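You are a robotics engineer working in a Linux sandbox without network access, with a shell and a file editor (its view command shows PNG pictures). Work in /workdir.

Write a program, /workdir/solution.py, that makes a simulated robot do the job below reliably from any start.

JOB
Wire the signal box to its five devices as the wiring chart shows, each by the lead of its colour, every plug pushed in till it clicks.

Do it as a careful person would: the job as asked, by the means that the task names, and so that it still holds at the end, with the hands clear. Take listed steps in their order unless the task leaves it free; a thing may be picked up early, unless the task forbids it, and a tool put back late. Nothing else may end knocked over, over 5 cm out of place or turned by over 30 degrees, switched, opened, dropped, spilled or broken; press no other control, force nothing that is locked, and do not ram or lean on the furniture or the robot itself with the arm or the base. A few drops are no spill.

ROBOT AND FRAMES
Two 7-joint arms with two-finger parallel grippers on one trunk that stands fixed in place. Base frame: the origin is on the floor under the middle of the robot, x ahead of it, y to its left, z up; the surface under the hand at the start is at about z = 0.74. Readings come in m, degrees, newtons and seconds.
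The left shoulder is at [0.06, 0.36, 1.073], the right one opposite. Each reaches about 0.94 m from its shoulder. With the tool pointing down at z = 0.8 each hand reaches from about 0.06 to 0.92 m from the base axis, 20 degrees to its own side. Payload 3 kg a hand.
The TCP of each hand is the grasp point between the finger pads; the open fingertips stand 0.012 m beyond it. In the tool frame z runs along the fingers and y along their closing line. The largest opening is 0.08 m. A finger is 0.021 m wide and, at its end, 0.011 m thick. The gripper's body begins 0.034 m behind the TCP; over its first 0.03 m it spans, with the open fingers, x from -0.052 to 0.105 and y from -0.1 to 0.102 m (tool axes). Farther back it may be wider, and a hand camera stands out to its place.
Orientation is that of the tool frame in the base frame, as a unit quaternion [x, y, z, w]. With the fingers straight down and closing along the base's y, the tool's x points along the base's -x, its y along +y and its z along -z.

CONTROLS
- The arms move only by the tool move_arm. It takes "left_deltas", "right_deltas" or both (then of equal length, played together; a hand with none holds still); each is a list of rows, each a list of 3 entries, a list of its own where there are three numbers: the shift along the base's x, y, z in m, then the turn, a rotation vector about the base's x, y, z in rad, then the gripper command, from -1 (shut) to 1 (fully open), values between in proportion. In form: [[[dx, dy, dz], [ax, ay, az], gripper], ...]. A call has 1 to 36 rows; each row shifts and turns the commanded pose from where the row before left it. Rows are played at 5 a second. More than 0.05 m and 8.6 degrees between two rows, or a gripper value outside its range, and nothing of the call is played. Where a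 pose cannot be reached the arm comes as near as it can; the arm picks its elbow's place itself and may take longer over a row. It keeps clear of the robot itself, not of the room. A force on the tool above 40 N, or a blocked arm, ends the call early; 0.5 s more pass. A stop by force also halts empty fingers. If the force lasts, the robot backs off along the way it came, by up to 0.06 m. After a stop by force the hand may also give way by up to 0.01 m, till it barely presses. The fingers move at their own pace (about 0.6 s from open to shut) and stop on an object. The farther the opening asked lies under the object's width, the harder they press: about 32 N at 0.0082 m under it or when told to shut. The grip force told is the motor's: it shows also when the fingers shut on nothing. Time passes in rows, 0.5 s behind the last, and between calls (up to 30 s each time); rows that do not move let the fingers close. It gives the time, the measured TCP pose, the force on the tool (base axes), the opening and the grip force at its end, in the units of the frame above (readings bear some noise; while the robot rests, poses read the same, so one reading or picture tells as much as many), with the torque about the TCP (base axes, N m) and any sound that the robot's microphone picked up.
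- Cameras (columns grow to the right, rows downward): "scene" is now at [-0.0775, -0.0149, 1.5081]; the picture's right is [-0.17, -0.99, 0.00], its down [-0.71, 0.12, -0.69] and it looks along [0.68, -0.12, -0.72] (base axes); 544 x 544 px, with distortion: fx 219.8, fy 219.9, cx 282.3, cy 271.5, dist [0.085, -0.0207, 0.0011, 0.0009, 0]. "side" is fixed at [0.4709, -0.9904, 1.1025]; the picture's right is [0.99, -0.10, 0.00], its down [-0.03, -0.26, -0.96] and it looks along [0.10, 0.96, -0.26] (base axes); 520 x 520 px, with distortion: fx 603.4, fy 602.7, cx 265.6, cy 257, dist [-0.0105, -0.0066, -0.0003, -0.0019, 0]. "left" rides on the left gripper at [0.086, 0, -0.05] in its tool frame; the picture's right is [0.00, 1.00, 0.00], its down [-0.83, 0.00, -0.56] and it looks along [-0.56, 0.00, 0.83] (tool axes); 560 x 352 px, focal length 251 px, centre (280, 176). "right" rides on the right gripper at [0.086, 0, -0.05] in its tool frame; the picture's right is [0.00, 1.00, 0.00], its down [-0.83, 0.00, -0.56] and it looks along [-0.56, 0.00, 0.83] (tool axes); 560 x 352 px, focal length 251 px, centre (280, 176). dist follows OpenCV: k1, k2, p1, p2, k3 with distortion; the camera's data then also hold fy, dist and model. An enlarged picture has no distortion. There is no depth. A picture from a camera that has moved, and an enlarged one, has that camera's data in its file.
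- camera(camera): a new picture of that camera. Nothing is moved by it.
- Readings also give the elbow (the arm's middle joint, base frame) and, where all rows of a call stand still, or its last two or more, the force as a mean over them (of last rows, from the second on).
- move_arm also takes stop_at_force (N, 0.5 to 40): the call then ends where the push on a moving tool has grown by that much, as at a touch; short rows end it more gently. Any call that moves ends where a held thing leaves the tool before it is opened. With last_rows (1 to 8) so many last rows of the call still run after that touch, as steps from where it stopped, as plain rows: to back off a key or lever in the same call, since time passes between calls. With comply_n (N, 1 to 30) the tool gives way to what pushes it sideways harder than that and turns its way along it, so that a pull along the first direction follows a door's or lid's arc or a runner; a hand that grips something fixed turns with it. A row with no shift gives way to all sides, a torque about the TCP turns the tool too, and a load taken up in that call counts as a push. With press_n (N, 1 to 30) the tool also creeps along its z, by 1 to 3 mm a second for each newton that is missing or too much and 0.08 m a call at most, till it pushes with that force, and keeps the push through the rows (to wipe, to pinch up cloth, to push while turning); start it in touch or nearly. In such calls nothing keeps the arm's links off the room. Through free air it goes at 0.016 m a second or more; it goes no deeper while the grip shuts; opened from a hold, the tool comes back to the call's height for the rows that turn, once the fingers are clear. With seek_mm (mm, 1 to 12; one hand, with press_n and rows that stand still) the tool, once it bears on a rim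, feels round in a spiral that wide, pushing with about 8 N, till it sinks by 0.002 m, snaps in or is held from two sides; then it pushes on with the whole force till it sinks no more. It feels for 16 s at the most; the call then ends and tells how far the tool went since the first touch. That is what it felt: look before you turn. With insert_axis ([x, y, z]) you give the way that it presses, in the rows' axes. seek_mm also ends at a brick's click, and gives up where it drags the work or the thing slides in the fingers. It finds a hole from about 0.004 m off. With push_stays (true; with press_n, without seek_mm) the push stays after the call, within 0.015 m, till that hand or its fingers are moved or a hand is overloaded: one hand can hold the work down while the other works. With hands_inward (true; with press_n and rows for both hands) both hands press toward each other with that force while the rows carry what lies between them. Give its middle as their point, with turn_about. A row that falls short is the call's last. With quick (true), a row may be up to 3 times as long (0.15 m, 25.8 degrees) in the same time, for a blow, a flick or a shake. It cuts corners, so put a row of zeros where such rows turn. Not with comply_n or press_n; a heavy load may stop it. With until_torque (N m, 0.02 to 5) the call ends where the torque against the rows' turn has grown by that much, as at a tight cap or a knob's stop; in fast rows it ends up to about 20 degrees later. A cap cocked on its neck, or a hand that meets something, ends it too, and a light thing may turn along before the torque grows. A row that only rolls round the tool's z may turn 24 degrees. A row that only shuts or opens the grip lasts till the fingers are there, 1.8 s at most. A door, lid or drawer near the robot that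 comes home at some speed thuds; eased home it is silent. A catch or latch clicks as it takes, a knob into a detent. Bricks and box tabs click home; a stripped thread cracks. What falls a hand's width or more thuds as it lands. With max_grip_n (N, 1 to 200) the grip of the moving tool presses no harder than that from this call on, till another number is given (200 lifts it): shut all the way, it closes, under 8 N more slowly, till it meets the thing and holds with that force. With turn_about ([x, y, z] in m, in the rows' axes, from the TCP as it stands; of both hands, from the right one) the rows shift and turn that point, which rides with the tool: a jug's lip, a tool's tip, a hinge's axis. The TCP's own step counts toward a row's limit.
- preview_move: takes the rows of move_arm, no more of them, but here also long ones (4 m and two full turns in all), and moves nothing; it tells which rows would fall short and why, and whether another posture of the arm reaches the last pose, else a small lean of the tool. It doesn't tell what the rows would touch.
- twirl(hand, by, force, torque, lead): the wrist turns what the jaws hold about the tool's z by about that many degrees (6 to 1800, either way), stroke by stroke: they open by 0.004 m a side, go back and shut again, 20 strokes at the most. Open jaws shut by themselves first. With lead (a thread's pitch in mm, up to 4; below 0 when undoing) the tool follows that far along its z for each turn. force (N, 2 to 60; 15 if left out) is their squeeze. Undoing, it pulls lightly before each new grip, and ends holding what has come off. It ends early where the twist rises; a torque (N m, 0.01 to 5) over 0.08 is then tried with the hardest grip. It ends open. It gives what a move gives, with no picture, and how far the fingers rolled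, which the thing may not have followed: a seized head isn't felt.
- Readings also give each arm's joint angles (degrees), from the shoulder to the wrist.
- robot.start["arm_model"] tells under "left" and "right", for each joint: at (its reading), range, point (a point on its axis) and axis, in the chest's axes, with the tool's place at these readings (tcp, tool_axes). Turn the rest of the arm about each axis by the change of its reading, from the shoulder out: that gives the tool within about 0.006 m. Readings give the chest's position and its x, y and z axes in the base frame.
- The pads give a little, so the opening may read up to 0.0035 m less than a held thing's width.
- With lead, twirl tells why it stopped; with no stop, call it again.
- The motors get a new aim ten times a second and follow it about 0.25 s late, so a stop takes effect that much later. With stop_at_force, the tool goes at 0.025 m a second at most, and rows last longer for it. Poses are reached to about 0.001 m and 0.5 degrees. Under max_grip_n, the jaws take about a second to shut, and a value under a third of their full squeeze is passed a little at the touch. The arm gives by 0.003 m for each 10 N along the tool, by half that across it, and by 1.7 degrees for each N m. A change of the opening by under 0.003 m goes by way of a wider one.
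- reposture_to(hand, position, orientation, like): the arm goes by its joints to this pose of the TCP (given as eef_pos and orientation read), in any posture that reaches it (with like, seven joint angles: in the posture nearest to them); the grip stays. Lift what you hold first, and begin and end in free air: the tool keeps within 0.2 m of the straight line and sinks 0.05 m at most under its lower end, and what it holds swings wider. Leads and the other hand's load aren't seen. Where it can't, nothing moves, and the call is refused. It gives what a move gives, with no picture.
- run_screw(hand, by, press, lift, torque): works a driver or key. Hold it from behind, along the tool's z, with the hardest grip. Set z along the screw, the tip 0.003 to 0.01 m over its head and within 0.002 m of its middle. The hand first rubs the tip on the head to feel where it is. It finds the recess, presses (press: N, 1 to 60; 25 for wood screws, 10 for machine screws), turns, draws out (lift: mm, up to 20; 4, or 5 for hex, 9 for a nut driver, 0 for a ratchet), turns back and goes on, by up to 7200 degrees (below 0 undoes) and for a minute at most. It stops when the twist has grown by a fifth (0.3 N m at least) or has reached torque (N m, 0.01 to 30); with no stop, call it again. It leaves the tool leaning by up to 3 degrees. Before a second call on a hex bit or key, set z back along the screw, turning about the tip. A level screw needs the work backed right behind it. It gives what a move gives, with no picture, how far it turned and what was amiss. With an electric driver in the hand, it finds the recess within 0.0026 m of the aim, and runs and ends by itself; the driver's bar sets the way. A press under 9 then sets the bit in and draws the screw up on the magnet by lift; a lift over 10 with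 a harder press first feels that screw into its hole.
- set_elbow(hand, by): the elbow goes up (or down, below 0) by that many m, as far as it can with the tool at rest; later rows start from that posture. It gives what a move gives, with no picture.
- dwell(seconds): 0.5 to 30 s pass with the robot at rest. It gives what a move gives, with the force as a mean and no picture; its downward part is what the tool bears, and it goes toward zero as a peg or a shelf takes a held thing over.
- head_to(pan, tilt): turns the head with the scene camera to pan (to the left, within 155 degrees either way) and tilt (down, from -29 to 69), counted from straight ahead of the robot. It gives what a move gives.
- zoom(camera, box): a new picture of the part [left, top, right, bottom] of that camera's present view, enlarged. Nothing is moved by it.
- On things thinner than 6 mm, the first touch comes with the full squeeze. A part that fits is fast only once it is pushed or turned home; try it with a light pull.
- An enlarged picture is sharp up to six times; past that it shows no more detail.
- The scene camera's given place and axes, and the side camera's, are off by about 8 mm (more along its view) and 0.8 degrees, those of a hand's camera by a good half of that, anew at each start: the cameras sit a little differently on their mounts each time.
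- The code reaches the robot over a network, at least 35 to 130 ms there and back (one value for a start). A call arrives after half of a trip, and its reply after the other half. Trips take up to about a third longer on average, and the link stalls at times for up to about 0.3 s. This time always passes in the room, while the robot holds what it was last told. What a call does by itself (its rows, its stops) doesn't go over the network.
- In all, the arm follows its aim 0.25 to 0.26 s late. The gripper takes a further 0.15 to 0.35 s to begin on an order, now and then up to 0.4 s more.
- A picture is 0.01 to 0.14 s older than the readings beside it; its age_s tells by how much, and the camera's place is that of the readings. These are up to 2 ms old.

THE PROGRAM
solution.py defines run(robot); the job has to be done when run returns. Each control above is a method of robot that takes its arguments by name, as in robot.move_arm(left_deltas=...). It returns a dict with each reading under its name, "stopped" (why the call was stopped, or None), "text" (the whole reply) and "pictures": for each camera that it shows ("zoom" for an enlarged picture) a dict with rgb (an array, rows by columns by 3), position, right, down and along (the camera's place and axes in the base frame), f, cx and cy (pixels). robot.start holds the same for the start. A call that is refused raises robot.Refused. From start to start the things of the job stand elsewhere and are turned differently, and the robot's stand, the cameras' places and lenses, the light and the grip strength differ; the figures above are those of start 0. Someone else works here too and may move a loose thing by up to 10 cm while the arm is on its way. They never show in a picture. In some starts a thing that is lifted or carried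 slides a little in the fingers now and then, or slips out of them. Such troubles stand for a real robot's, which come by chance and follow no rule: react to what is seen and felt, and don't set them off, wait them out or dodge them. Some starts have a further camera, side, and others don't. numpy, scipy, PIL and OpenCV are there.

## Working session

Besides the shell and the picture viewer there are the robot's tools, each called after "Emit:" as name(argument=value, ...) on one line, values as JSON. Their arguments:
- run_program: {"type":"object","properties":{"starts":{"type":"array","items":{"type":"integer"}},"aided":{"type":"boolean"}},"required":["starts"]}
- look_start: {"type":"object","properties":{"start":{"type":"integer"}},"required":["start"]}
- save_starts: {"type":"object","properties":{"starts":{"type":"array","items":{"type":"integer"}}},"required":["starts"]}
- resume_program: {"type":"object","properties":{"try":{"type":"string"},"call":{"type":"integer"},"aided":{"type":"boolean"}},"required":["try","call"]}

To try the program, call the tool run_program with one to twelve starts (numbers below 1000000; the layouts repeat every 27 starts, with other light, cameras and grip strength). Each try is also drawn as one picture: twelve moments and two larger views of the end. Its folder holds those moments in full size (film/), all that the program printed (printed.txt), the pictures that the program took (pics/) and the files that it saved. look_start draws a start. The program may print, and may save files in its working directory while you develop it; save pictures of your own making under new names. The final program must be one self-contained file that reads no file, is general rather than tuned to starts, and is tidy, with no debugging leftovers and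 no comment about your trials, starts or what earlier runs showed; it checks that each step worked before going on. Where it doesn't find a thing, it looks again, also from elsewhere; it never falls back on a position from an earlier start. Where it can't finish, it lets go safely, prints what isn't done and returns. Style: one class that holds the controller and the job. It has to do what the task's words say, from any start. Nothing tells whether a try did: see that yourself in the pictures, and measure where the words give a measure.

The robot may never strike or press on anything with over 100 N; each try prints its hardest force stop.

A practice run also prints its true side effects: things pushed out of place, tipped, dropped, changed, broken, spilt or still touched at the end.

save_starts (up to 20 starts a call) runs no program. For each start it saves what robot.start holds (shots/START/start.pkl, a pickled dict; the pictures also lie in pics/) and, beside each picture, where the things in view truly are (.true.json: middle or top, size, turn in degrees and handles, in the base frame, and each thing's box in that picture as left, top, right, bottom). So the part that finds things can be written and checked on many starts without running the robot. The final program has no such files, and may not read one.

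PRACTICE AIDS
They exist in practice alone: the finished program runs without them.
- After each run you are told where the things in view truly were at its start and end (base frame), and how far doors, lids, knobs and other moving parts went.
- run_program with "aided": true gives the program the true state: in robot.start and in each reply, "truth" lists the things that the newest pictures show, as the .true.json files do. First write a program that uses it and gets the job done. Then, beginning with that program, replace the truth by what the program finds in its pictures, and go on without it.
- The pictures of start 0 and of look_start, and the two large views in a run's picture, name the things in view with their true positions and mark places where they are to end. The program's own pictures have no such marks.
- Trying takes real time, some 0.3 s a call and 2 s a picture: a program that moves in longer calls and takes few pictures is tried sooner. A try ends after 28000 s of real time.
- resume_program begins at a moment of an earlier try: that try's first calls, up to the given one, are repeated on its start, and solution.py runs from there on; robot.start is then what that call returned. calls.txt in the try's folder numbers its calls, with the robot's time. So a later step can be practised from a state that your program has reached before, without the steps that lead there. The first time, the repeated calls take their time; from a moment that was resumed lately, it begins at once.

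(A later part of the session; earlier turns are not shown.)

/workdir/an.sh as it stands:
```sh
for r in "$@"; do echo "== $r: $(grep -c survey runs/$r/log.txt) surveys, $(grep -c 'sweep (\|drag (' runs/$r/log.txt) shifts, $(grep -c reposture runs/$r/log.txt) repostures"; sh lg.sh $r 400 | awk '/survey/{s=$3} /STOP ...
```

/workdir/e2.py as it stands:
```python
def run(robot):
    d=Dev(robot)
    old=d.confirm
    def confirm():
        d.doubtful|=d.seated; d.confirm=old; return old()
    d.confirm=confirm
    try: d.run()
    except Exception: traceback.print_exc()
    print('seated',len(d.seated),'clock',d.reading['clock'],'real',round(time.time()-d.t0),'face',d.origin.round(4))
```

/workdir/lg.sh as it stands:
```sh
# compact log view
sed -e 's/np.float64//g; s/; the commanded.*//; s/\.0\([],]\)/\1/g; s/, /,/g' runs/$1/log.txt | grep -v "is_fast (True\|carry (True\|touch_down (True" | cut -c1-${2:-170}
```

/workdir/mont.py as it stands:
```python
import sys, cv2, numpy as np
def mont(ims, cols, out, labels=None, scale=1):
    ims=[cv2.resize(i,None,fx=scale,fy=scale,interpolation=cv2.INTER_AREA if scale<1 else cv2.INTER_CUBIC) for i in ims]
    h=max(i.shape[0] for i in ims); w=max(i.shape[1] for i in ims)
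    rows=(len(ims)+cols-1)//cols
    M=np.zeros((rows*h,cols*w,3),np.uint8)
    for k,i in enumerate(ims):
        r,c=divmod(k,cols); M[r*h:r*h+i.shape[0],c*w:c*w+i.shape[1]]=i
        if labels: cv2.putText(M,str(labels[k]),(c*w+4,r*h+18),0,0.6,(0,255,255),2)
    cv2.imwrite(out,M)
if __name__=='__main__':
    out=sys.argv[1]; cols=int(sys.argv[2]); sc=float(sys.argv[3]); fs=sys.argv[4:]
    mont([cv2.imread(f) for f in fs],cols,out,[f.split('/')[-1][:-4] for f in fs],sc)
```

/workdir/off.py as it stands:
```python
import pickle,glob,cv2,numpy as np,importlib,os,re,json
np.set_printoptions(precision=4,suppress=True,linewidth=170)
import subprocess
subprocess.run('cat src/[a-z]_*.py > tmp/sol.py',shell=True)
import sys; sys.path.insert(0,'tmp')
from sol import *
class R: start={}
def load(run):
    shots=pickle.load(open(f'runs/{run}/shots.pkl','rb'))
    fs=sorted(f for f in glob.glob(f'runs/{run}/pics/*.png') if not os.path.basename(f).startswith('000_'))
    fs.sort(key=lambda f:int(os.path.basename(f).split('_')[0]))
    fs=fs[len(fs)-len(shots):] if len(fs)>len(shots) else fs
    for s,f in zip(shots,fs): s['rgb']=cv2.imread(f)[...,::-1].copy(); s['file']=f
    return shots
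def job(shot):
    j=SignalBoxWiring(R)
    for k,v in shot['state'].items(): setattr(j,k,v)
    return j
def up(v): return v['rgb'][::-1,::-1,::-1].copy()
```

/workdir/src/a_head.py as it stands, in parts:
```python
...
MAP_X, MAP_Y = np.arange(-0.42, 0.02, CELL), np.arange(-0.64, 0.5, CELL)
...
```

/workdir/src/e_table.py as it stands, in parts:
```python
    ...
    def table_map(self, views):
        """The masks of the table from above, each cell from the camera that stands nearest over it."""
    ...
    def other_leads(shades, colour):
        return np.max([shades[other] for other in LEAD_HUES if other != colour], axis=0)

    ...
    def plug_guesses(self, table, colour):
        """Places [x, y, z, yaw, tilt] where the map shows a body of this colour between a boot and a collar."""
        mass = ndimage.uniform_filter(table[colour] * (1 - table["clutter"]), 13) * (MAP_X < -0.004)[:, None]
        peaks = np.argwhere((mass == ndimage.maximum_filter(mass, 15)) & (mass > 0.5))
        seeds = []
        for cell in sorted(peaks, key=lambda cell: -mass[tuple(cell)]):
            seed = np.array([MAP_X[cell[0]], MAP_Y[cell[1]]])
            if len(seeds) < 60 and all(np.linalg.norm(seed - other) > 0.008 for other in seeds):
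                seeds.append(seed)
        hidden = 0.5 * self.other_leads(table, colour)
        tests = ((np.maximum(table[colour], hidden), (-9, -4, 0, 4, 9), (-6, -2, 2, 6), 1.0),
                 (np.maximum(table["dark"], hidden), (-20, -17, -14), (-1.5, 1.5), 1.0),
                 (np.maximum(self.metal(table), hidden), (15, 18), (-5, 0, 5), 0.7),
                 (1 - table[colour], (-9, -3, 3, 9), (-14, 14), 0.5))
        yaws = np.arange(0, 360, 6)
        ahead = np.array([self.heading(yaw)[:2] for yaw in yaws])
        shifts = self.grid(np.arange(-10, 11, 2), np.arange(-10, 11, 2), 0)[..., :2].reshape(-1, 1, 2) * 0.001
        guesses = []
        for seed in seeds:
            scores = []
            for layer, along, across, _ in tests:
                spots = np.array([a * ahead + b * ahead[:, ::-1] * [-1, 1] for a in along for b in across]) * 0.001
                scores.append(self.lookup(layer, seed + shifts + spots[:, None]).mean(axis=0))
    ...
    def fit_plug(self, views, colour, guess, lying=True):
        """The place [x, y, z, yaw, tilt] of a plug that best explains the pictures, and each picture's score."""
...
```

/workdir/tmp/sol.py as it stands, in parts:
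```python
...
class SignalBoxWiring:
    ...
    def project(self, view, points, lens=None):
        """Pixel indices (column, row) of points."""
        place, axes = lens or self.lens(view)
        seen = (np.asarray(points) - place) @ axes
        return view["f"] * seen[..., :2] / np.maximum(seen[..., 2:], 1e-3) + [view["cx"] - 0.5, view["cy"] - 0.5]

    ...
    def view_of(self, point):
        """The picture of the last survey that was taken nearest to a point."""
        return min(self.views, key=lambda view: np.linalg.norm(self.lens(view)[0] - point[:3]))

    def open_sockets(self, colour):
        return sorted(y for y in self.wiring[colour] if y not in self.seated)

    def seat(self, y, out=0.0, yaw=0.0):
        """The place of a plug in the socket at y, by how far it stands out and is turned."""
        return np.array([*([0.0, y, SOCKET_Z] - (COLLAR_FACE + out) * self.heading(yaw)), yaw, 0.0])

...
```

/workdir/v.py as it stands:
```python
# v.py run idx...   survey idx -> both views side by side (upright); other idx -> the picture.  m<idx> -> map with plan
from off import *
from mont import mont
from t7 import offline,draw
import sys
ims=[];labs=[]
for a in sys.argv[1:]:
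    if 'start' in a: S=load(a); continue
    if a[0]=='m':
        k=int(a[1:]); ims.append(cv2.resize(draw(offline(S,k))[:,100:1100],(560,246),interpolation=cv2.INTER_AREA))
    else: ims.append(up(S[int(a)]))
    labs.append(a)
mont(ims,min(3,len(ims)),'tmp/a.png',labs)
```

Emit:
run_program(starts=[53,50,47,28,29,30])

```text
start 53: the program ran to its end; ended at 1378 s after 700 calls; force stops 1, the hardest at 40 N; side effects: none; picture: runs/017_start53/film.png
truly, at the start (base frame, m): blue lead middle [0.731, -0.106, 0.744]; blue plug middle [0.737, 0.161, 0.748], turned 180.0 degrees; blue plug middle [0.731, -0.372, 0.748], turned -1.0 degrees; green lead middle [0.533, 0.056, 0.744]; green plug middle [0.568, 0.32, 0.748], turned -8.0 degrees; green plug middle [0.492, -0.208, 0.748], turned 171.0 degrees; red lead middle [0.684, 0.054, 0.744]; red plug middle [0.64, 0.317, 0.748], turned -169.0 degrees; red plug middle [0.735, -0.207, 0.748], turned 8.0 degrees; yellow lead middle [0.707, 0.02, 0.745]; yellow plug middle [0.721, 0.286, 0.748], turned 0.0 degrees; yellow plug middle [0.658, -0.241, 0.748], turned 169.0 degrees; white lead middle [0.603, -0.098, 0.744]; white plug middle [0.558, 0.164, 0.749], turned 12.0 degrees; white plug middle [0.64, -0.362, 0.748], turned -171.0 degrees; setting torch middle [0.57, 0.554, 0.803], turned -90.0 degrees
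truly, at the end (base frame, m): blue lead middle [0.643, 0.097, 0.761]; blue plug middle [0.752, 0.28, 0.78], turned -89.0 degrees; blue plug middle [0.752, -0.026, 0.78], turned -92.0 degrees; green lead middle [0.613, 0.163, 0.76]; green plug middle [0.752, 0.195, 0.78], turned -91.0 degrees; green plug middle [0.752, 0.112, 0.78], turned -88.0 degrees; red lead middle [0.624, -0.085, 0.756]; red plug middle [0.752, -0.072, 0.78], turned -90.0 degrees; red plug middle [0.753, -0.155, 0.78], turned 90.0 degrees; yellow lead middle [0.659, -0.055, 0.764]; yellow plug middle [0.752, 0.067, 0.78], turned 89.0 degrees; yellow plug middle [0.753, -0.24, 0.78], turned 90.0 degrees; white lead middle [0.642, -0.155, 0.761]; white plug middle [0.752, 0.02, 0.78], turned -90.0 degrees; white plug middle [0.753, -0.325, 0.78], turned -91.0 degrees; setting torch middle [0.57, 0.554, 0.803], turned -90.0 degrees
seated 10 clock 1377.6 real 2165 face [0.7682 0.0194 0.7397]

start 50: the program ran to its end; ended at 1019 s after 506 calls; force stops 0; side effects: none; picture: runs/017_start50/film.png
truly, at the start (base frame, m): blue lead middle [0.609, -0.115, 0.745]; blue plug middle [0.589, 0.142, 0.748], turned 166.0 degrees; blue plug middle [0.667, -0.37, 0.748], turned -4.0 degrees; green lead middle [0.431, -0.032, 0.744]; green plug middle [0.427, 0.235, 0.748], turned 0.0 degrees; green plug middle [0.43, -0.298, 0.748], turned -180.0 degrees; red lead middle [0.644, -0.129, 0.744]; red plug middle [0.686, 0.132, 0.748], turned -4.0 degrees; red plug middle [0.606, -0.39, 0.748], turned 174.0 degrees; yellow lead middle [0.671, -0.028, 0.743]; yellow plug middle [0.667, 0.229, 0.749], turned -12.0 degrees; yellow plug middle [0.645, -0.273, 0.749],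 turned -35.0 degrees; white lead middle [0.537, 0.058, 0.744]; white plug middle [0.581, 0.321, 0.748], turned -10.0 degrees; white plug middle [0.489, -0.204, 0.748], turned 170.0 degrees; setting torch middle [0.52, 0.554, 0.803], turned -90.0 degrees
truly, at the end (base frame, m): blue lead middle [0.598, 0.104, 0.758]; blue plug middle [0.702, 0.28, 0.78], turned 89.0 degrees; blue plug middle [0.702, -0.026, 0.78], turned 91.0 degrees; green lead middle [0.564, 0.165, 0.759]; green plug middle [0.702, 0.195, 0.78], turned -90.0 degrees; green plug middle [0.702, 0.112, 0.78], turned -91.0 degrees; red lead middle [0.572, -0.087, 0.757]; red plug middle [0.702, -0.072, 0.78], turned -91.0 degrees; red plug middle [0.702, -0.155, 0.78], turned -89.0 degrees; yellow lead middle [0.603, -0.057, 0.765]; yellow plug middle [0.702, 0.066, 0.78], turned -90.0 degrees; yellow plug middle [0.703, -0.24, 0.78], turned -90.0 degrees; white lead middle [0.591, -0.154, 0.764]; white plug middle [0.702, 0.02, 0.78], turned -89.0 degrees; white plug middle [0.703, -0.325, 0.78], turned -89.0 degrees; setting torch middle [0.52, 0.554, 0.803], turned -90.0 degrees
seated 10 clock 1019.0 real 1598 face [0.7183 0.019  0.7402]

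start 47: the program ran to its end; ended at 1268 s after 634 calls; force stops 0; side effects: none; picture: runs/017_start47/film.png
truly, at the start (base frame, m): blue lead middle [0.585, -0.067, 0.743]; blue plug middle [0.548, 0.197, 0.749], turned 7.0 degrees; blue plug middle [0.62, -0.331, 0.749], turned 7.0 degrees; green lead middle [0.395, 0.072, 0.744]; green plug middle [0.402, 0.339, 0.748], turned -2.0 degrees; green plug middle [0.381, -0.194, 0.748], turned 178.0 degrees; red lead middle [0.511, 0.094, 0.743]; red plug middle [0.546, 0.357, 0.749], turned 174.0 degrees; red plug middle [0.48, -0.17, 0.749], turned -7.0 degrees; yellow lead middle [0.533, 0.078, 0.745]; yellow plug middle [0.497, 0.338, 0.748], turned 178.0 degrees; yellow plug middle [0.577, -0.182, 0.748], turned 6.0 degrees; white lead middle [0.452, -0.002, 0.744]; white plug middle [0.446, 0.265, 0.748], turned 1.0 degrees; white plug middle [0.452, -0.268, 0.748], turned -179.0 degrees; short top plate middle [0.562, -0.485, 0.757], turned -88.0 degrees
truly, at the end (base frame, m): blue lead middle [0.532, 0.176, 0.759]; blue plug middle [0.652, 0.33, 0.78], turned -88.0 degrees; blue plug middle [0.652, 0.025, 0.78], turned -91.0 degrees; green lead middle [0.542, 0.169, 0.756]; green plug middle [0.652, 0.245, 0.78], turned -91.0 degrees; green plug middle [0.652, 0.162, 0.78], turned -89.0 degrees; red lead middle [0.552, -0.117, 0.764]; red plug middle [0.652, -0.022, 0.78], turned 90.0 degrees; red plug middle [0.652, -0.105, 0.78], turned 89.0 degrees; yellow lead middle [0.53, -0.03, 0.76]; yellow plug middle [0.652, 0.116, 0.78], turned -90.0 degrees; yellow plug middle [0.652, -0.189, 0.78], turned -92.0 degrees; white lead middle [0.54, -0.106, 0.763]; white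 plug middle [0.652, 0.069, 0.78], turned -87.0 degrees; white plug middle [0.653, -0.275, 0.78], turned -90.0 degrees; setting torch middle [0.47, 0.604, 0.803], turned -90.0 degrees
seated 10 clock 1267.5 real 1955 face [0.6683 0.0709 0.7401]

start 28: the program ran to its end; ended at 843 s after 421 calls; force stops 0; side effects: none; picture: runs/017_start28/film.png
truly, at the start (base frame, m): blue lead middle [0.691, -0.057, 0.744]; blue plug middle [0.717, 0.207, 0.748], turned -2.0 degrees; blue plug middle [0.664, -0.321, 0.748], turned 177.0 degrees; green lead middle [0.504, -0.054, 0.744]; green plug middle [0.493, 0.212, 0.748], turned 2.0 degrees; green plug middle [0.509, -0.321, 0.748], turned -178.0 degrees; red lead middle [0.596, 0.103, 0.743]; red plug middle [0.578, 0.369, 0.749], turned -176.0 degrees; red plug middle [0.615, -0.162, 0.749], turned -176.0 degrees; yellow lead middle [0.702, 0.048, 0.743]; yellow plug middle [0.667, 0.31, 0.749], turned 6.0 degrees; yellow plug middle [0.73, -0.214, 0.749], turned 1.0 degrees; white lead middle [0.583, -0.033, 0.744]; white plug middle [0.544, 0.231, 0.748], turned 8.0 degrees; white plug middle [0.616, -0.297, 0.748], turned -172.0 degrees
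truly, at the end (base frame, m): blue lead middle [0.634, 0.177, 0.757]; blue plug middle [0.752, 0.33, 0.78], turned -90.0 degrees; blue plug middle [0.752, 0.024, 0.78], turned -91.0 degrees; green lead middle [0.614, 0.216, 0.759]; green plug middle [0.752, 0.245, 0.78], turned -90.0 degrees; green plug middle [0.752, 0.162, 0.78], turned -90.0 degrees; red lead middle [0.614, -0.077, 0.759]; red plug middle [0.752, -0.022, 0.78], turned -90.0 degrees; red plug middle [0.752, -0.105, 0.78], turned -90.0 degrees; yellow lead middle [0.633, -0.033, 0.757]; yellow plug middle [0.752, 0.116, 0.78], turned -90.0 degrees; yellow plug middle [0.752, -0.19, 0.78], turned -90.0 degrees; white lead middle [0.642, -0.103, 0.76]; white plug middle [0.752, 0.07, 0.78], turned -90.0 degrees; white plug middle [0.752, -0.275, 0.78], turned -90.0 degrees; setting torch middle [0.57, 0.604, 0.803], turned -90.0 degrees
seated 10 clock 842.6 real 1259 face [0.7671 0.0693 0.7395]

start 29: the program ran to its end; ended at 1129 s after 576 calls; force stops 0; side effects: none; picture: runs/017_start29/film.png
truly, at the start (base frame, m): blue lead middle [0.59, -0.082, 0.743]; blue plug middle [0.59, 0.184, 0.749], turned -179.0 degrees; blue plug middle [0.59, -0.348, 0.749], turned 0.0 degrees; green lead middle [0.439, -0.118, 0.744]; green plug middle [0.443, 0.148, 0.748], turned -2.0 degrees; green plug middle [0.429, -0.385, 0.748], turned 178.0 degrees; red lead middle [0.549, -0.019, 0.743]; red plug middle [0.546, 0.248, 0.749], turned -179.0 degrees; red plug middle [0.553, -0.285, 0.749], turned -179.0 degrees; yellow lead middle [0.669, -0.067, 0.743]; yellow plug middle [0.688, 0.199, 0.749], turned -4.0 degrees; yellow plug middle [0.65, -0.333, 0.749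], turned 176.0 degrees; white lead middle [0.506, -0.147, 0.744]; white plug middle [0.502, 0.12, 0.748], turned 0.0 degrees; white plug middle [0.505, -0.413, 0.748], turned -180.0 degrees; setting torch middle [0.52, 0.504, 0.803], turned -90.0 degrees
truly, at the end (base frame, m): blue lead middle [0.584, 0.064, 0.756]; blue plug middle [0.702, 0.23, 0.78], turned 89.0 degrees; blue plug middle [0.702, -0.076, 0.78], turned 91.0 degrees; green lead middle [0.564, 0.115, 0.759]; green plug middle [0.702, 0.145, 0.78], turned -91.0 degrees; green plug middle [0.702, 0.062, 0.78], turned -90.0 degrees; red lead middle [0.576, -0.129, 0.761]; red plug middle [0.702, -0.122, 0.78], turned -89.0 degrees; red plug middle [0.702, -0.205, 0.78], turned -89.0 degrees; yellow lead middle [0.582, -0.125, 0.759]; yellow plug middle [0.702, 0.016, 0.78], turned 90.0 degrees; yellow plug middle [0.702, -0.289, 0.78], turned 88.0 degrees; white lead middle [0.592, -0.197, 0.761]; white plug middle [0.702, -0.03, 0.78], turned -89.0 degrees; white plug middle [0.702, -0.375, 0.78], turned -88.0 degrees; setting torch middle [0.52, 0.504, 0.803], turned -90.0 degrees
seated 10 clock 1128.5 real 1747 face [ 0.7187 -0.0312  0.7401]

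start 30: the program ran to its end; ended at 1136 s after 557 calls; force stops 0; side effects: none; picture: runs/017_start30/film.png
truly, at the start (base frame, m): blue lead middle [0.634, 0.063, 0.743]; blue plug middle [0.672, 0.324, 0.749], turned 176.0 degrees; blue plug middle [0.596, -0.198, 0.749], turned -5.0 degrees; green lead middle [0.464, 0.107, 0.744]; green plug middle [0.491, 0.372, 0.748], turned -6.0 degrees; green plug middle [0.432, -0.158, 0.748], turned 174.0 degrees; red lead middle [0.548, 0.069, 0.746]; red plug middle [0.548, 0.336, 0.748], turned 0.0 degrees; red plug middle [0.513, -0.194, 0.748], turned 166.0 degrees; yellow lead middle [0.639, -0.016, 0.745]; yellow plug middle [0.624, 0.246, 0.748], turned 173.0 degrees; yellow plug middle [0.66, -0.279, 0.748], turned 3.0 degrees; white lead middle [0.531, -0.054, 0.744]; white plug middle [0.504, 0.21, 0.748], turned 7.0 degrees; white plug middle [0.564, -0.317, 0.748], turned -165.0 degrees; short top plate middle [0.612, -0.485, 0.757], turned -88.0 degrees
truly, at the end (base frame, m): blue lead middle [0.583, 0.171, 0.757]; blue plug middle [0.702, 0.33, 0.78], turned -90.0 degrees; blue plug middle [0.702, 0.024, 0.78], turned -91.0 degrees; green lead middle [0.576, 0.163, 0.76]; green plug middle [0.702, 0.245, 0.78], turned -89.0 degrees; green plug middle [0.702, 0.162, 0.78], turned -90.0 degrees; red lead middle [0.564, -0.074, 0.757]; red plug middle [0.702, -0.022, 0.78], turned -89.0 degrees; red plug middle [0.702, -0.105, 0.78], turned -90.0 degrees; yellow lead middle [0.587, -0.031, 0.768]; yellow plug middle [0.702, 0.116, 0.78], turned -90.0 degrees; yellow plug middle [0.702, -0.189, 0.78], turned -93.0 degrees; white lead middle [0.591, -0.103, 0.765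]; white plug middle [0.702, 0.07, 0.78], turned -90.0 degrees; white plug middle [0.702, -0.275, 0.78], turned -91.0 degrees; setting torch middle [0.52, 0.604, 0.803], turned -90.0 degrees
seated 10 clock 1136.0 real 1665 face [0.7179 0.0691 0.7404]
```

```bash
cd /workdir
sh an.sh 017_start53 017_start50 017_start47 017_start28 017_start29 017_start30 | grep -v "press_again.*True,False" | cut -c1-140
```

```text
== 017_start53: 27 surveys, 13 shifts, 4 repostures
#18 132.3 STOP ['draw','sweep','try_shift'] 4.4 the force on the tool changed by as much as was asked
#20 159.1 move not ok sweep {'right': [1,-0.1,-13.6,-0.5,-0.1,0.1]} [[25,44,-18,109,68,19,-80]]
#27 283.8 STOP ['feel','drag','try_shift'] 1.4 the force on the tool changed by as much as was asked
#31 356.0 move not ok travel {'left': [-3.1,-2.5,2.2,-0,0,0.2],'right': [-5.8,-2,0.9,-0.3,-0,-0.1]} [[54,26,-46,93,20,88,3],[57,26,-56,97,22
#33 375.4 STOP ['feel','touch_down','sweep'] 0.9 the force on the tool passed its limit at 40 N (the readings are from 
#41 484.0 survey #41 seated 1 doubt 0 MISSING g(-280,-189,-90) g(-197,314,60) y(-235,-169,-66) w(-166,-319,-57) w(-255,180,79) b(-249,-95,-7
#44 557.3 STOP ['draw','sweep','try_shift'] 4.4 the force on the tool changed by as much as was asked
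#55 761.9 STOP ['draw','carry','plug_in'] 4.6 the force on the tool changed by as much as was asked
#55 761.9 carry (False,0.0151,[1.4,4.3,-0.7])
#55 764.6 STOP ['draw','carry','lay_down'] 5.3 the force on the tool changed by as much as was asked
#55 764.6 carry (False,0.0151,[2.6,4.6,0.4])
#55 768.1 STOP ['feel','lay_down','plug_in'] 3.5 the force on the tool changed by as much as was asked
#55 770.0 lay_down ('left',[-220,67.9,15.3,0,0,25])
#58 802.4 STOP ['draw','carry','plug_in'] 4.7 the force on the tool changed by as much as was asked
#58 802.4 carry (False,0.0152,[1.2,4.2,-1.6])
#58 805.0 STOP ['draw','carry','lay_down'] 6.5 the force on the tool changed by as much as was asked
#58 805.0 carry (False,0.0152,[3,5.7,-1.1])
#58 808.7 STOP ['feel','lay_down','plug_in'] 5.2 the force on the tool changed by as much as was asked
#58 810.7 lay_down ('left',[-220,72.8,15.3,0,0,25])
#61 845.3 STOP ['draw','carry','plug_in'] 4.9 the force on the tool changed by as much as was asked
#61 845.3 carry (False,0.0158,[1,4.3,-2.1])
#61 847.7 STOP ['draw','carry','lay_down'] 5.8 the force on the tool changed by as much as was asked
#61 847.7 carry (False,0.0158,[3,4.7,-1.6])
#61 852.7 lay_down ('left',[-220,65.6,15.3,0,0,25])
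#70 1021.4 move not ok travel {'left': [6.1,1.6,-1.8,-0.3,-0.1,0.1],'right': [-0.9,1.8,0.3,-0,-0.1,0.3]} [[38,23,-28,91,14,87,7],[42,20,-37,
#76 1079.2 no reach {'right': ([-282.1,-187.5,15.3,-83.2,0,25],[-21,92,110,0,0,25])}
#79 1264.9 move not ok withdraw {'left': [3.6,5.7,3.5,-0.1,-0.6,0]} [[84,44,-55,112,45,25,5]]
#79 1268.8 move not ok travel {'left': [-5.1,-3,-5.9,-0,0.2,0.2],'right': [2.7,1.2,-2.5,-0.1,-0.2,-0.2]} [[120,33,-138,144,24,64,-34],[42,35
== 017_start50: 18 surveys, 7 shifts, 4 repostures
#43 551.8 move not ok push_home {'left': [7.1,-2.7,-6.4,-0,-0.1,2]} [[42,44,-17,111,-12,5,44]]
#55 741.2 no reach {'right': ([-277.7,-232.7,15.3,-102.7,0,25],[-21,91.9,110,0,0,25])}
== 017_start47: 25 surveys, 9 shifts, 13 repostures
#25 243.3 STOP ['draw','sweep','try_shift'] 1.0 the force on the tool changed by as much as was asked
#33 377.2 STOP ['draw','sweep','try_shift'] 2.9 the force on the tool changed by as much as was asked
#38 478.3 STOP ['draw','carry','plug_in'] 5.0 the force on the tool changed by as much as was asked
#38 478.3 carry (False,0.0149,[4.8,0.6,-1.1])
#38 484.6 STOP ['feel','lay_down','plug_in'] 4.6 the force on the tool changed by as much as was asked
#38 487.5 lay_down ('right',[-135,-140.4,15.3,0,0,25])
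#41 538.5 move not ok push_home {'right': [6.3,1.3,-1.8,0.1,0.1,-0.7]} [[50,40,-27,122,47,15,-14]]
#41 554.4 move not ok push_home {'right': [6.6,1.8,-2.4,0.1,-0,-0.8]} [[49,40,-26,122,46,14,-13]]
#41 554.4 push_home (False,(-0.2601),[-21.4,1.6,-6.6,-0.6,0.3,2.9],0.0161,[49,40,-26])
#41 567.0 lay_down ('right',[-175,-258.5,15.3,0,0,25])
#47 643.4 STOP ['draw','sweep','try_shift'] 1.3 the force on the tool changed by as much as was asked
#51 686.8 survey #51 seated 5 doubt 5 MISSING g(-285,-258,-93) g(-265,263,87) w(-214,-333,-89) w(-226,173,60)
#54 749.8 survey #54 seated 6 doubt 5 MISSING g(-285,-258,-93) g(-265,263,88) w(-231,81,94)
#57 802.1 survey #57 seated 7 doubt 5 MISSING g(-285,-258,-93) g(-265,263,87)
#60 856.9 survey #60 seated 8 doubt 5 MISSING g(-282,-231,-102)
#63 918.6 survey #63 seated 9 doubt 5 MISSING 
#65 923.0 survey #65 seated 9 doubt 9 MISSING 
#67 929.6 survey #67 seated 9 doubt 9 MISSING 
#69 940.1 survey #69 seated 9 doubt 9 MISSING 
#69 970.1 stir True
== 017_start28: 13 surveys, 2 shifts, 4 repostures
#45 564.5 no reach {'right': ([-258.8,-240.5,15.3,-96,0,25],[-21,92.2,110,0,0,25])}
== 017_start29: 28 surveys, 5 shifts, 16 repostures
#29 285.8 survey #29 seated 3 doubt 0 MISSING g(-287,-348,-93) g(-275,173,89) w(-211,-377,-89) w(-216,145,91) r(-166,-249,-90) r(-175,273,90
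#32 362.7 STOP ['draw','carry','plug_in'] 3.0 the force on the tool changed by as much as was asked
#32 362.7 carry (False,0.0155,[2.3,-1.9,-0.5])
#32 366.0 STOP ['draw','carry','lay_down'] 4.0 the force on the tool changed by as much as was asked
#32 366.0 carry (False,0.0154,[3.1,2.1,-1.5])
#32 371.4 lay_down ('right',[-180,-212.4,15.3,0,0,25])
#35 378.9 survey #35 seated 4 doubt 4 MISSING g(-287,-347,-92) g(-274,173,89) w(-211,-377,-90) w(-216,145,91) r(-176,255,90)
#38 449.4 survey #38 seated 5 doubt 4 MISSING g(-287,-347,-92) g(-275,173,90) w(-211,-377,-89) w(-217,143,84)
#41 505.0 survey #41 seated 6 doubt 4 MISSING g(-287,-348,-93) g(-275,173,89) w(-219,89,90)
#44 558.2 survey #44 seated 7 doubt 4 MISSING g(-287,-347,-93) g(-274,173,89)
#47 611.3 survey #47 seated 8 doubt 4 MISSING g(-279,-233,-102)
#47 611.3 no reach {'right': ([-278.6,-230.2,15.3,-102.7,0,25],[-21,92.1,110,0,0,25])}
#50 673.0 survey #50 seated 9 doubt 4 MISSING 
#52 679.9 survey #52 seated 9 doubt 9 MISSING 
#54 686.6 survey #54 seated 9 doubt 9 MISSING 
#56 694.1 survey #56 seated 9 doubt 9 MISSING 
#56 713.2 STOP ['draw','sweep','try_shift'] 3.3 the force on the tool changed by as much as was asked
#56 718.1 stir True
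#58 723.7 survey #58 seated 9 doubt 9 MISSING 
#60 728.4 survey #60 seated 8 doubt 9 MISSING y(-17,493,125)
#60 739.5 STOP ['feel','pick_up','plug_in'] 1.9 the force on the tool changed by as much as was asked
#60 741.5 pick_up ([1.1,0,0.044,0],False,0.0443)
#63 749.1 survey #63 seated 9 doubt 9 MISSING 
#65 756.9 survey #65 seated 9 doubt 9 MISSING 
#67 763.2 survey #67 seated 9 doubt 9 MISSING 
#69 772.7 survey #69 seated 9 doubt 9 MISSING 
#69 789.8 STOP ['draw','sweep','try_shift'] 3.2 the force on the tool changed by as much as was asked
#69 794.8 stir True
#71 800.5 survey #71 seated 9 doubt 9 MISSING 
#73 805.8 survey #73 seated 9 doubt 9 MISSING 
#75 812.2 no reach {'right': ([-161.4,-156.2,15.3,-25.5,0,25],[-21,-46,110,0,0,25])}
#75 812.2 no reach {'left': ([-161.4,-156.2,15.3,-25.5,0,25],[-21,-46,110,0,0,25])}
#75 812.2 no reach {'right': ([-161.4,-156.2,15.3,-37.5,0,25],[-20.9,-46,110,0,0,25])}
#75 812.2 no reach {'left': ([-161.4,-156.2,15.3,-37.5,0,25],[-20.9,-46,110,0,0,25])}
#75 812.2 no reach {'right': ([-161.4,-156.2,15.3,-13.5,0,25],[-20.9,-46,110,0,0,25])}
#75 812.2 no reach {'left': ([-161.4,-156.2,15.3,-13.5,0,25],[-20.9,-46,110,0,0,25])}
#75 812.2 no reach {'right': ([-161.4,-156.2,15.3,-49.5,0,25],[-20.7,-46,110,0,0,25])}
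#75 812.2 no reach {'left': ([-161.4,-156.2,15.3,-49.5,0,25],[-20.7,-46,110,0,0,25])}
#75 839.0 STOP ['feel','lay_down','try_hand_over'] 0.9 the force on the tool changed by as much as was asked
#75 840.1 lay_down ('right',[-125,-126.8,15.3,-12.8,0,25])
== 017_start30: 22 surveys, 8 shifts, 8 repostures
#16 86.8 STOP ['draw','sweep','try_shift'] 5.9 the force on the tool changed by as much as was asked
#18 112.3 STOP ['draw','sweep','try_shift'] 2.8 the force on the tool changed by as much as was asked
#25 258.6 move not ok travel {'left': [-1.5,-1.9,0.5,-0.2,0.1,0.1],'right': [0.9,-0.7,7.1,0.1,-0.3,0.2]} [[37,10,-26,108,7,81,8],[72,20,-64,
#30 294.2 survey #30 seated 2 doubt 0 MISSING g(-283,-222,-96) g(-227,296,84) y(-46,-104,-52) w(-156,-374,-73) w(-227,121,64) r(-210,-249,-7
#33 347.5 survey #33 seated 3 doubt 0 MISSING g(-283,-222,-96) g(-227,296,84) y(-45,-103,-53) w(-155,-375,-72) w(-227,121,64) r(-169,249,69)
#36 411.1 survey #36 seated 4 doubt 0 MISSING g(-284,-222,-94) g(-227,296,84) y(-43,-104,-60) w(-156,-375,-72) w(-228,121,64)
#39 466.9 survey #39 seated 5 doubt 0 MISSING g(-284,-222,-94) g(-227,296,84) y(-38,-108,-71) w(-249,84,91)
#42 522.6 survey #42 seated 6 doubt 0 MISSING g(-283,-222,-94) g(-227,296,84) y(-38,-109,-72)
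#45 580.7 survey #45 seated 7 doubt 0 MISSING g(-285,-222,-96) y(-38,-109,-72)
#48 646.4 survey #48 seated 8 doubt 0 MISSING y(-38,-108,-72)
#50 677.1 survey #50 seated 8 doubt 0 MISSING y(-37,-111,-73)
#52 707.7 survey #52 seated 8 doubt 0 MISSING y(-189,148,43)
#55 760.8 survey #55 seated 9 doubt 0 MISSING 
#57 766.6 survey #57 seated 9 doubt 9 MISSING 
#61 832.5 pick_up ([0.64,-24,0.045,0],False,0.0446)
#61 835.6 move not ok draw {'right': [-1,-5,-11.1,0.1,-0.8,-0.1]} [[96,64,-59,102,39,43,65]]
```

```bash
cd /workdir && python3 v.py 017_start47 51 52 64 017_start29 29 30 51 017_start30 30 31 56
```

```text
(no output)
```

View /workdir/tmp/a.png

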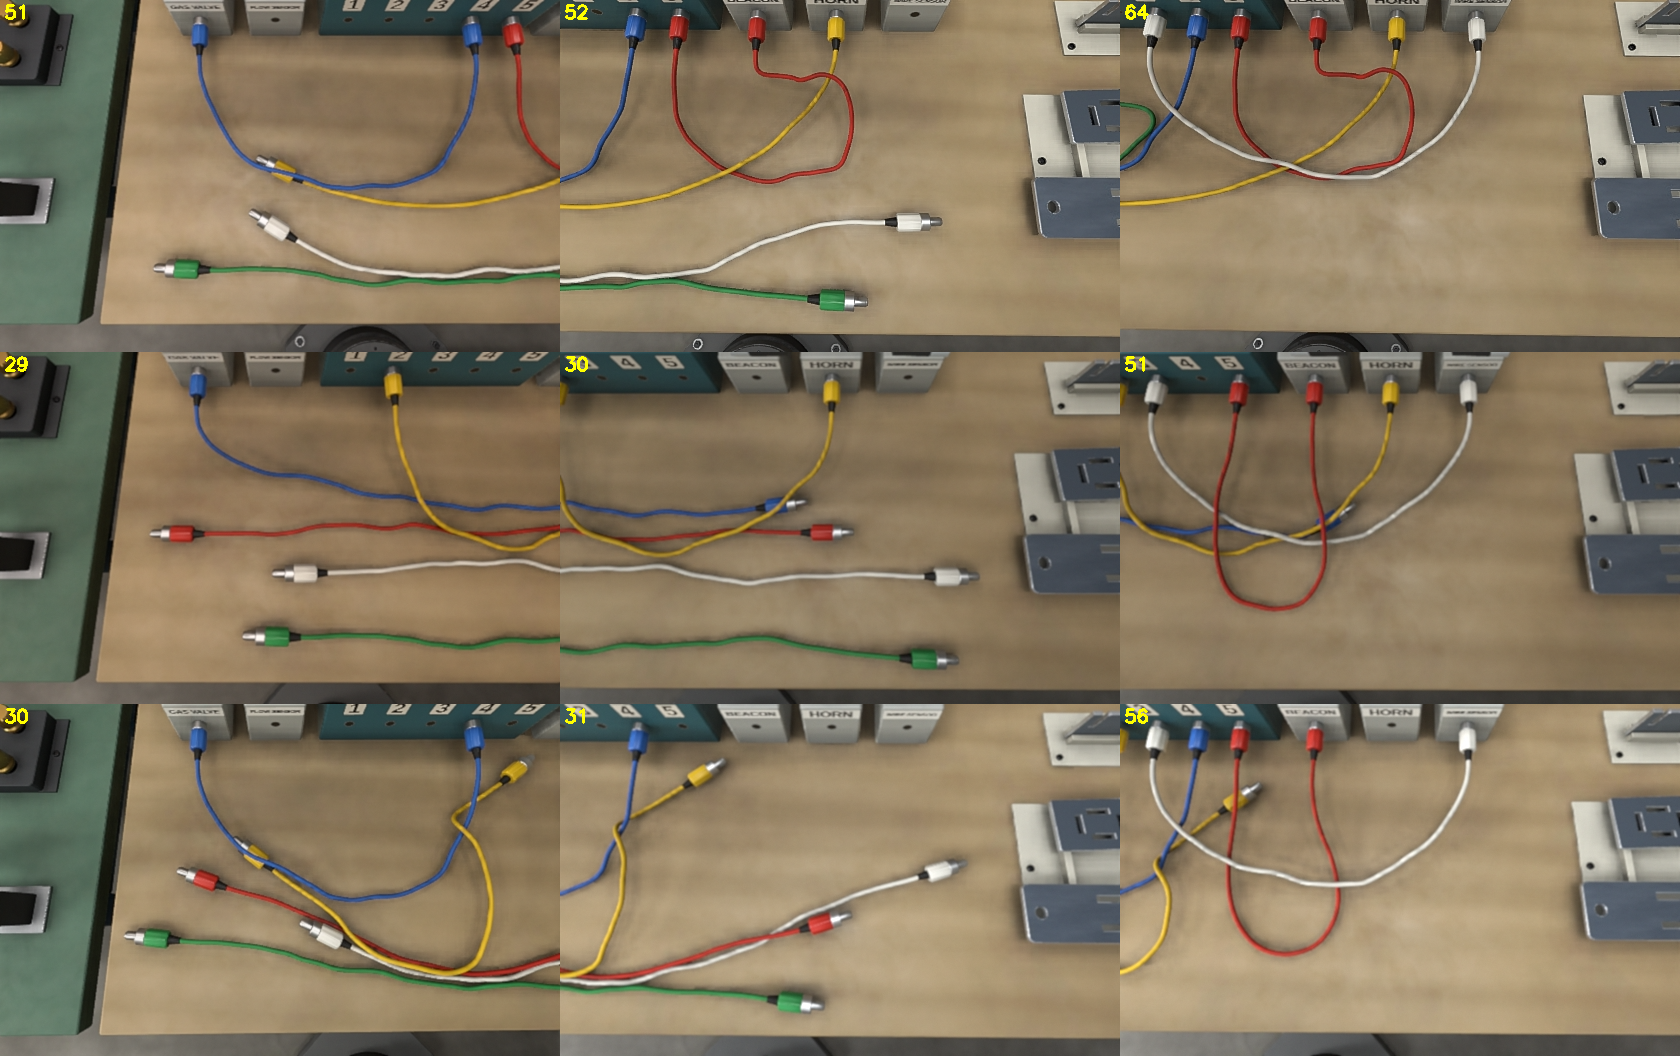

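```bash
cd /workdir && python3 - <<'E'
def sub(f,a,b):
    s=open('src/'+f).read(); assert s.count(a)==1,(f,a,s.count(a)); open('src/'+f,'w').write(s.replace(a,b))
sub('e_table.py','''        mass = ndimage.uniform_filter(table[colour] * (1 - table["clutter"]), 13) * (MAP_X < -0.004)[:, None]
        peaks = np.argwhere((mass == ndimage.maximum_filter(mass, 15)) & (mass > 0.5))
''','''        hidden = 0.5 * self.other_leads(table, colour)
        own, covered = (ndimage.uniform_filter(layer * (1 - table["clutter"]), 13) for layer in (table[colour], hidden))
        on_table = (ndimage.uniform_filter(table["wood"], 81) > 0.2) & (MAP_X < -0.004)[:, None]
        mass = (own + covered) * (own > 0.12) * on_table
        peaks = np.argwhere((mass == ndimage.maximum_filter(mass, 15)) & (mass > 0.5))
''')
sub('e_table.py','''                seeds.append(seed)
        hidden = 0.5 * self.other_leads(table, colour)
''','''                seeds.append(seed)
''')
E
cat > t12.py <<'E'
from off import *
import sys,time
def one(run):
    S=load(run); out=[]
    for i,s in enumerate(S):
        if 'survey' not in s['who'] or s['hand']!='left': continue
        j=job(s); j.views=S[i:i+2]; j.table=j.table_map(j.views); row=[]
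        for c in j.wiring:
            want=len(j.open_sockets(c)); L=[]
            for lk,g in j.plug_guesses(j.table,c)[:6]:
                v=j.view_of(g); px=j.project(v,g[:3])
                if any(np.linalg.norm(j.project(v,j.seat(y)[:3])-px)<14 for y in j.seated): continue
                p,(sc,)=j.fit_plug([v],c,g); L.append((lk,sc,p))
            L.sort(key=lambda t:-t[0]-t[1]); out.append((run,i,c,want,L))
    return out
if __name__=='__main__':
    from multiprocessing import Pool
    R=sum(Pool(2).map(one,sys.argv[1:],1),[]); pickle.dump(R,open('tmp/det.pkl','wb'))
E
cat > t13.py <<'E'
import pickle,numpy as np
R=pickle.load(open('tmp/det.pkl','rb')); last=None
f=lambda t:'%.2f/%.2f(%d,%d,%d)'%(t[0],t[1],t[2][0]*1000,t[2][1]*1000,t[2][3])
n=0
for run,i,c,w,L in R:
    weak=len(L)<w or (w and L[w-1][1]<0.3); extra=len(L)>w and L[w][1]>0.12
    n+=w
    if weak or extra: print(run[9:],i,c,w,' '.join(map(f,L[max(w-1,0):w])),'|',' '.join(map(f,L[w:w+1])))
print(n)
E
time python3 t12.py 017_start47 017_start29 017_start30 017_start53; python3 t13.py
```

```text
47 16 white 2 0.93/0.64(-214,-332,270) | 0.71/0.12(-121,121,99)
47 21 white 2 0.94/0.63(-214,-333,270) | 0.74/0.13(-120,-201,250)
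47 23 white 2 0.91/0.62(-214,-332,270) | 0.77/0.15(-65,-194,265)
47 51 yellow 1 0.70/0.14(-168,165,66) | 
47 54 yellow 1 0.72/0.14(-168,165,66) | 
47 57 yellow 1 0.70/0.14(-167,166,66) | 
47 60 yellow 1 0.70/0.15(-167,166,66) | 
47 63 yellow 1 0.69/0.14(-178,170,69) | 
47 65 yellow 1 0.75/0.21(-178,170,68) | 
47 65 blue 0  | 0.79/0.21(-20,358,-13)
47 67 yellow 1 0.72/0.14(-178,169,70) | 0.63/-0.14(-42,-263,170)
47 69 yellow 1 0.72/0.12(-178,170,69) | 0.60/-0.13(-190,106,97)
29 29 blue 1 0.71/0.20(-138,-199,279) | 
29 35 blue 1 0.67/0.05(-158,-195,305) | 0.63/-0.15(-171,-29,258)
29 38 blue 1 0.63/-0.12(-157,-195,300) | 
29 41 blue 1 0.64/-0.11(-157,-196,300) | 
29 44 blue 1 0.62/-0.12(-154,-191,302) | 0.60/-0.21(-167,-13,62)
29 47 blue 1 0.61/-0.15(-154,-191,303) | 
29 50 blue 1 0.62/-0.14(-154,-191,303) | 
29 52 blue 1 0.72/0.03(-155,-192,306) | 0.62/-0.25(-160,-103,79)
29 54 blue 1 0.61/-0.23(-44,268,195) | 0.61/-0.26(-160,-92,77)
29 56 blue 1 0.74/-0.02(-156,-191,307) | 0.64/-0.16(-162,-109,84)
29 58 blue 1 0.66/-0.06(-148,-182,322) | 
29 60 blue 1 0.65/-0.15(-147,-184,322) | 0.61/-0.19(-170,-154,284)
29 63 blue 1 0.66/-0.05(-150,-181,320) | 
29 65 blue 1 0.67/-0.14(-147,-183,322) | 0.61/-0.18(-167,-159,111)
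29 67 blue 1 0.70/0.08(-148,-183,322) | 0.63/-0.21(-44,267,198)
29 69 blue 1 0.64/-0.06(-150,-181,320) | 0.61/-0.22(-171,-155,282)
29 71 white 0  | 0.72/0.13(-158,-157,333)
29 71 blue 1 0.79/0.19(-158,-158,333) | 0.61/-0.19(-182,-137,124)
29 73 blue 1 0.74/0.05(-157,-159,332) | 0.60/-0.22(-181,-138,122)
29 75 blue 1 0.78/0.24(-158,-157,334) | 
30 28 yellow 2 0.83/0.30(-142,206,58) | 0.73/0.02(0,-85,76)
30 28 white 2 0.90/0.56(-154,-380,285) | 0.73/0.69(16,-144,250)
30 30 yellow 2 0.70/0.16(-144,196,52) | 0.71/0.01(-238,88,253)
30 33 yellow 2 0.69/0.15(-144,196,52) | 0.65/-0.07(-215,109,12)
30 36 yellow 2 0.70/0.12(-143,198,49) | 0.71/0.07(-227,120,66)
30 39 yellow 2 0.79/0.11(-249,84,92) | 0.69/0.11(-143,198,51)
30 42 yellow 2 0.70/0.12(-143,198,49) | 0.62/-0.27(-121,-44,27)
30 45 yellow 2 0.70/0.11(-143,198,49) | 0.63/-0.27(-120,-44,27)
30 48 yellow 2 0.71/0.05(-144,201,46) | 0.60/-0.25(-124,-29,311)
30 50 yellow 2 0.70/0.06(-143,199,45) | 
30 52 yellow 2 0.77/0.18(-79,-80,309) | 0.64/-0.15(-128,-28,326)
30 55 yellow 1 0.76/0.16(-79,-80,310) | 0.68/0.02(-98,-49,114)
30 57 yellow 1 0.75/0.14(-79,-80,309) | 
30 57 blue 0  | 0.83/0.19(-20,357,342)
30 59 yellow 1 0.75/0.22(-79,-80,309) | 0.63/0.02(-101,-50,121)
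53 33 yellow 2 0.79/0.24(-111,259,51) | 0.66/-0.01(-220,-125,277)
53 39 yellow 2 0.79/0.24(-106,257,36) | 0.72/0.02(-138,240,198)
53 41 yellow 2 0.77/0.15(-107,256,36) | 0.61/-0.03(-249,-95,282)
53 41 white 2 0.87/0.47(-255,180,79) | 0.80/0.13(-236,-172,289)
53 44 white 2 0.94/0.53(-254,180,81) | 0.79/0.13(-234,-176,286)
53 46 white 2 0.94/0.59(-165,-320,303) | 0.80/0.12(-257,145,267)
53 49 white 2 0.92/0.59(-165,-320,303) | 0.79/0.15(-233,-177,287)
53 52 white 2 0.92/0.61(-165,-320,303) | 0.78/0.13(-227,-200,287)
541
real	2m50.269s
user	5m6.386s
sys	0m4.852s
```

```bash
cd /workdir && sh lg.sh 017_start53 200 | awk '($1>735 && $1<905)' | grep -v "STOP\|press \|lay_down" | cut -c1-150; python3 v.py 017_start53 55 56 57 58 61 64 65 67 68
```

```text
 744.9 close_look ('left','yellow',[-117.1,206.5,8.5,82.5,0],[1.2,-0.7,0,-1.5,0])
 753.0 pick_up ([0.8,0,0.034,0.005],[-27.4,0,27.9],0.0151)
 761.9 carry (False,0.0151,[1.4,4.3,-0.7])
 764.6 carry (False,0.0151,[2.6,4.6,0.4])
 778.5 survey #58 seated 5 doubt 5 g(-280,-189,-90) g(-197,314,59) y(-134,180,61) w(-166,-319,-60) w(-253,181,78)
 787.3 close_look ('left','yellow',[-134.8,180.9,8.5,61.5,0],[1.4,-0.5,0,0,0])
 794.9 pick_up ([0.8,0,0.034,0.005],[-28.3,-0,27],0.0152)
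 802.4 carry (False,0.0152,[1.2,4.2,-1.6])
 805.0 carry (False,0.0152,[3,5.7,-1.1])
 817.9 survey #61 seated 5 doubt 5 g(-279,-189,-90) g(-197,314,60) y(-128,176,57) w(-166,-320,-60) w(-254,180,79)
 828.2 close_look ('left','yellow',[-128.2,176.7,8.5,57.8,0],[1.4,-0.6,0,0,0])
 837.4 pick_up ([0.26,12,0.049,0],[-30.2,0,23.4],0.0158)
 845.3 carry (False,0.0158,[1,4.3,-2.1])
 847.7 carry (False,0.0158,[3,4.7,-1.6])
 860.1 survey #64 seated 5 doubt 5 g(-280,-189,-90) g(-197,314,59) y(-184,186,92) w(-166,-320,-60) w(-253,181,79)
 871.9 close_look ('left','yellow',[-184.2,186.5,8.5,92.3,0],[1.7,0.1,0,0,0])
 880.1 pick_up ([0,0,0.034,0],[-30.3,0,23.2],0.0161)
```

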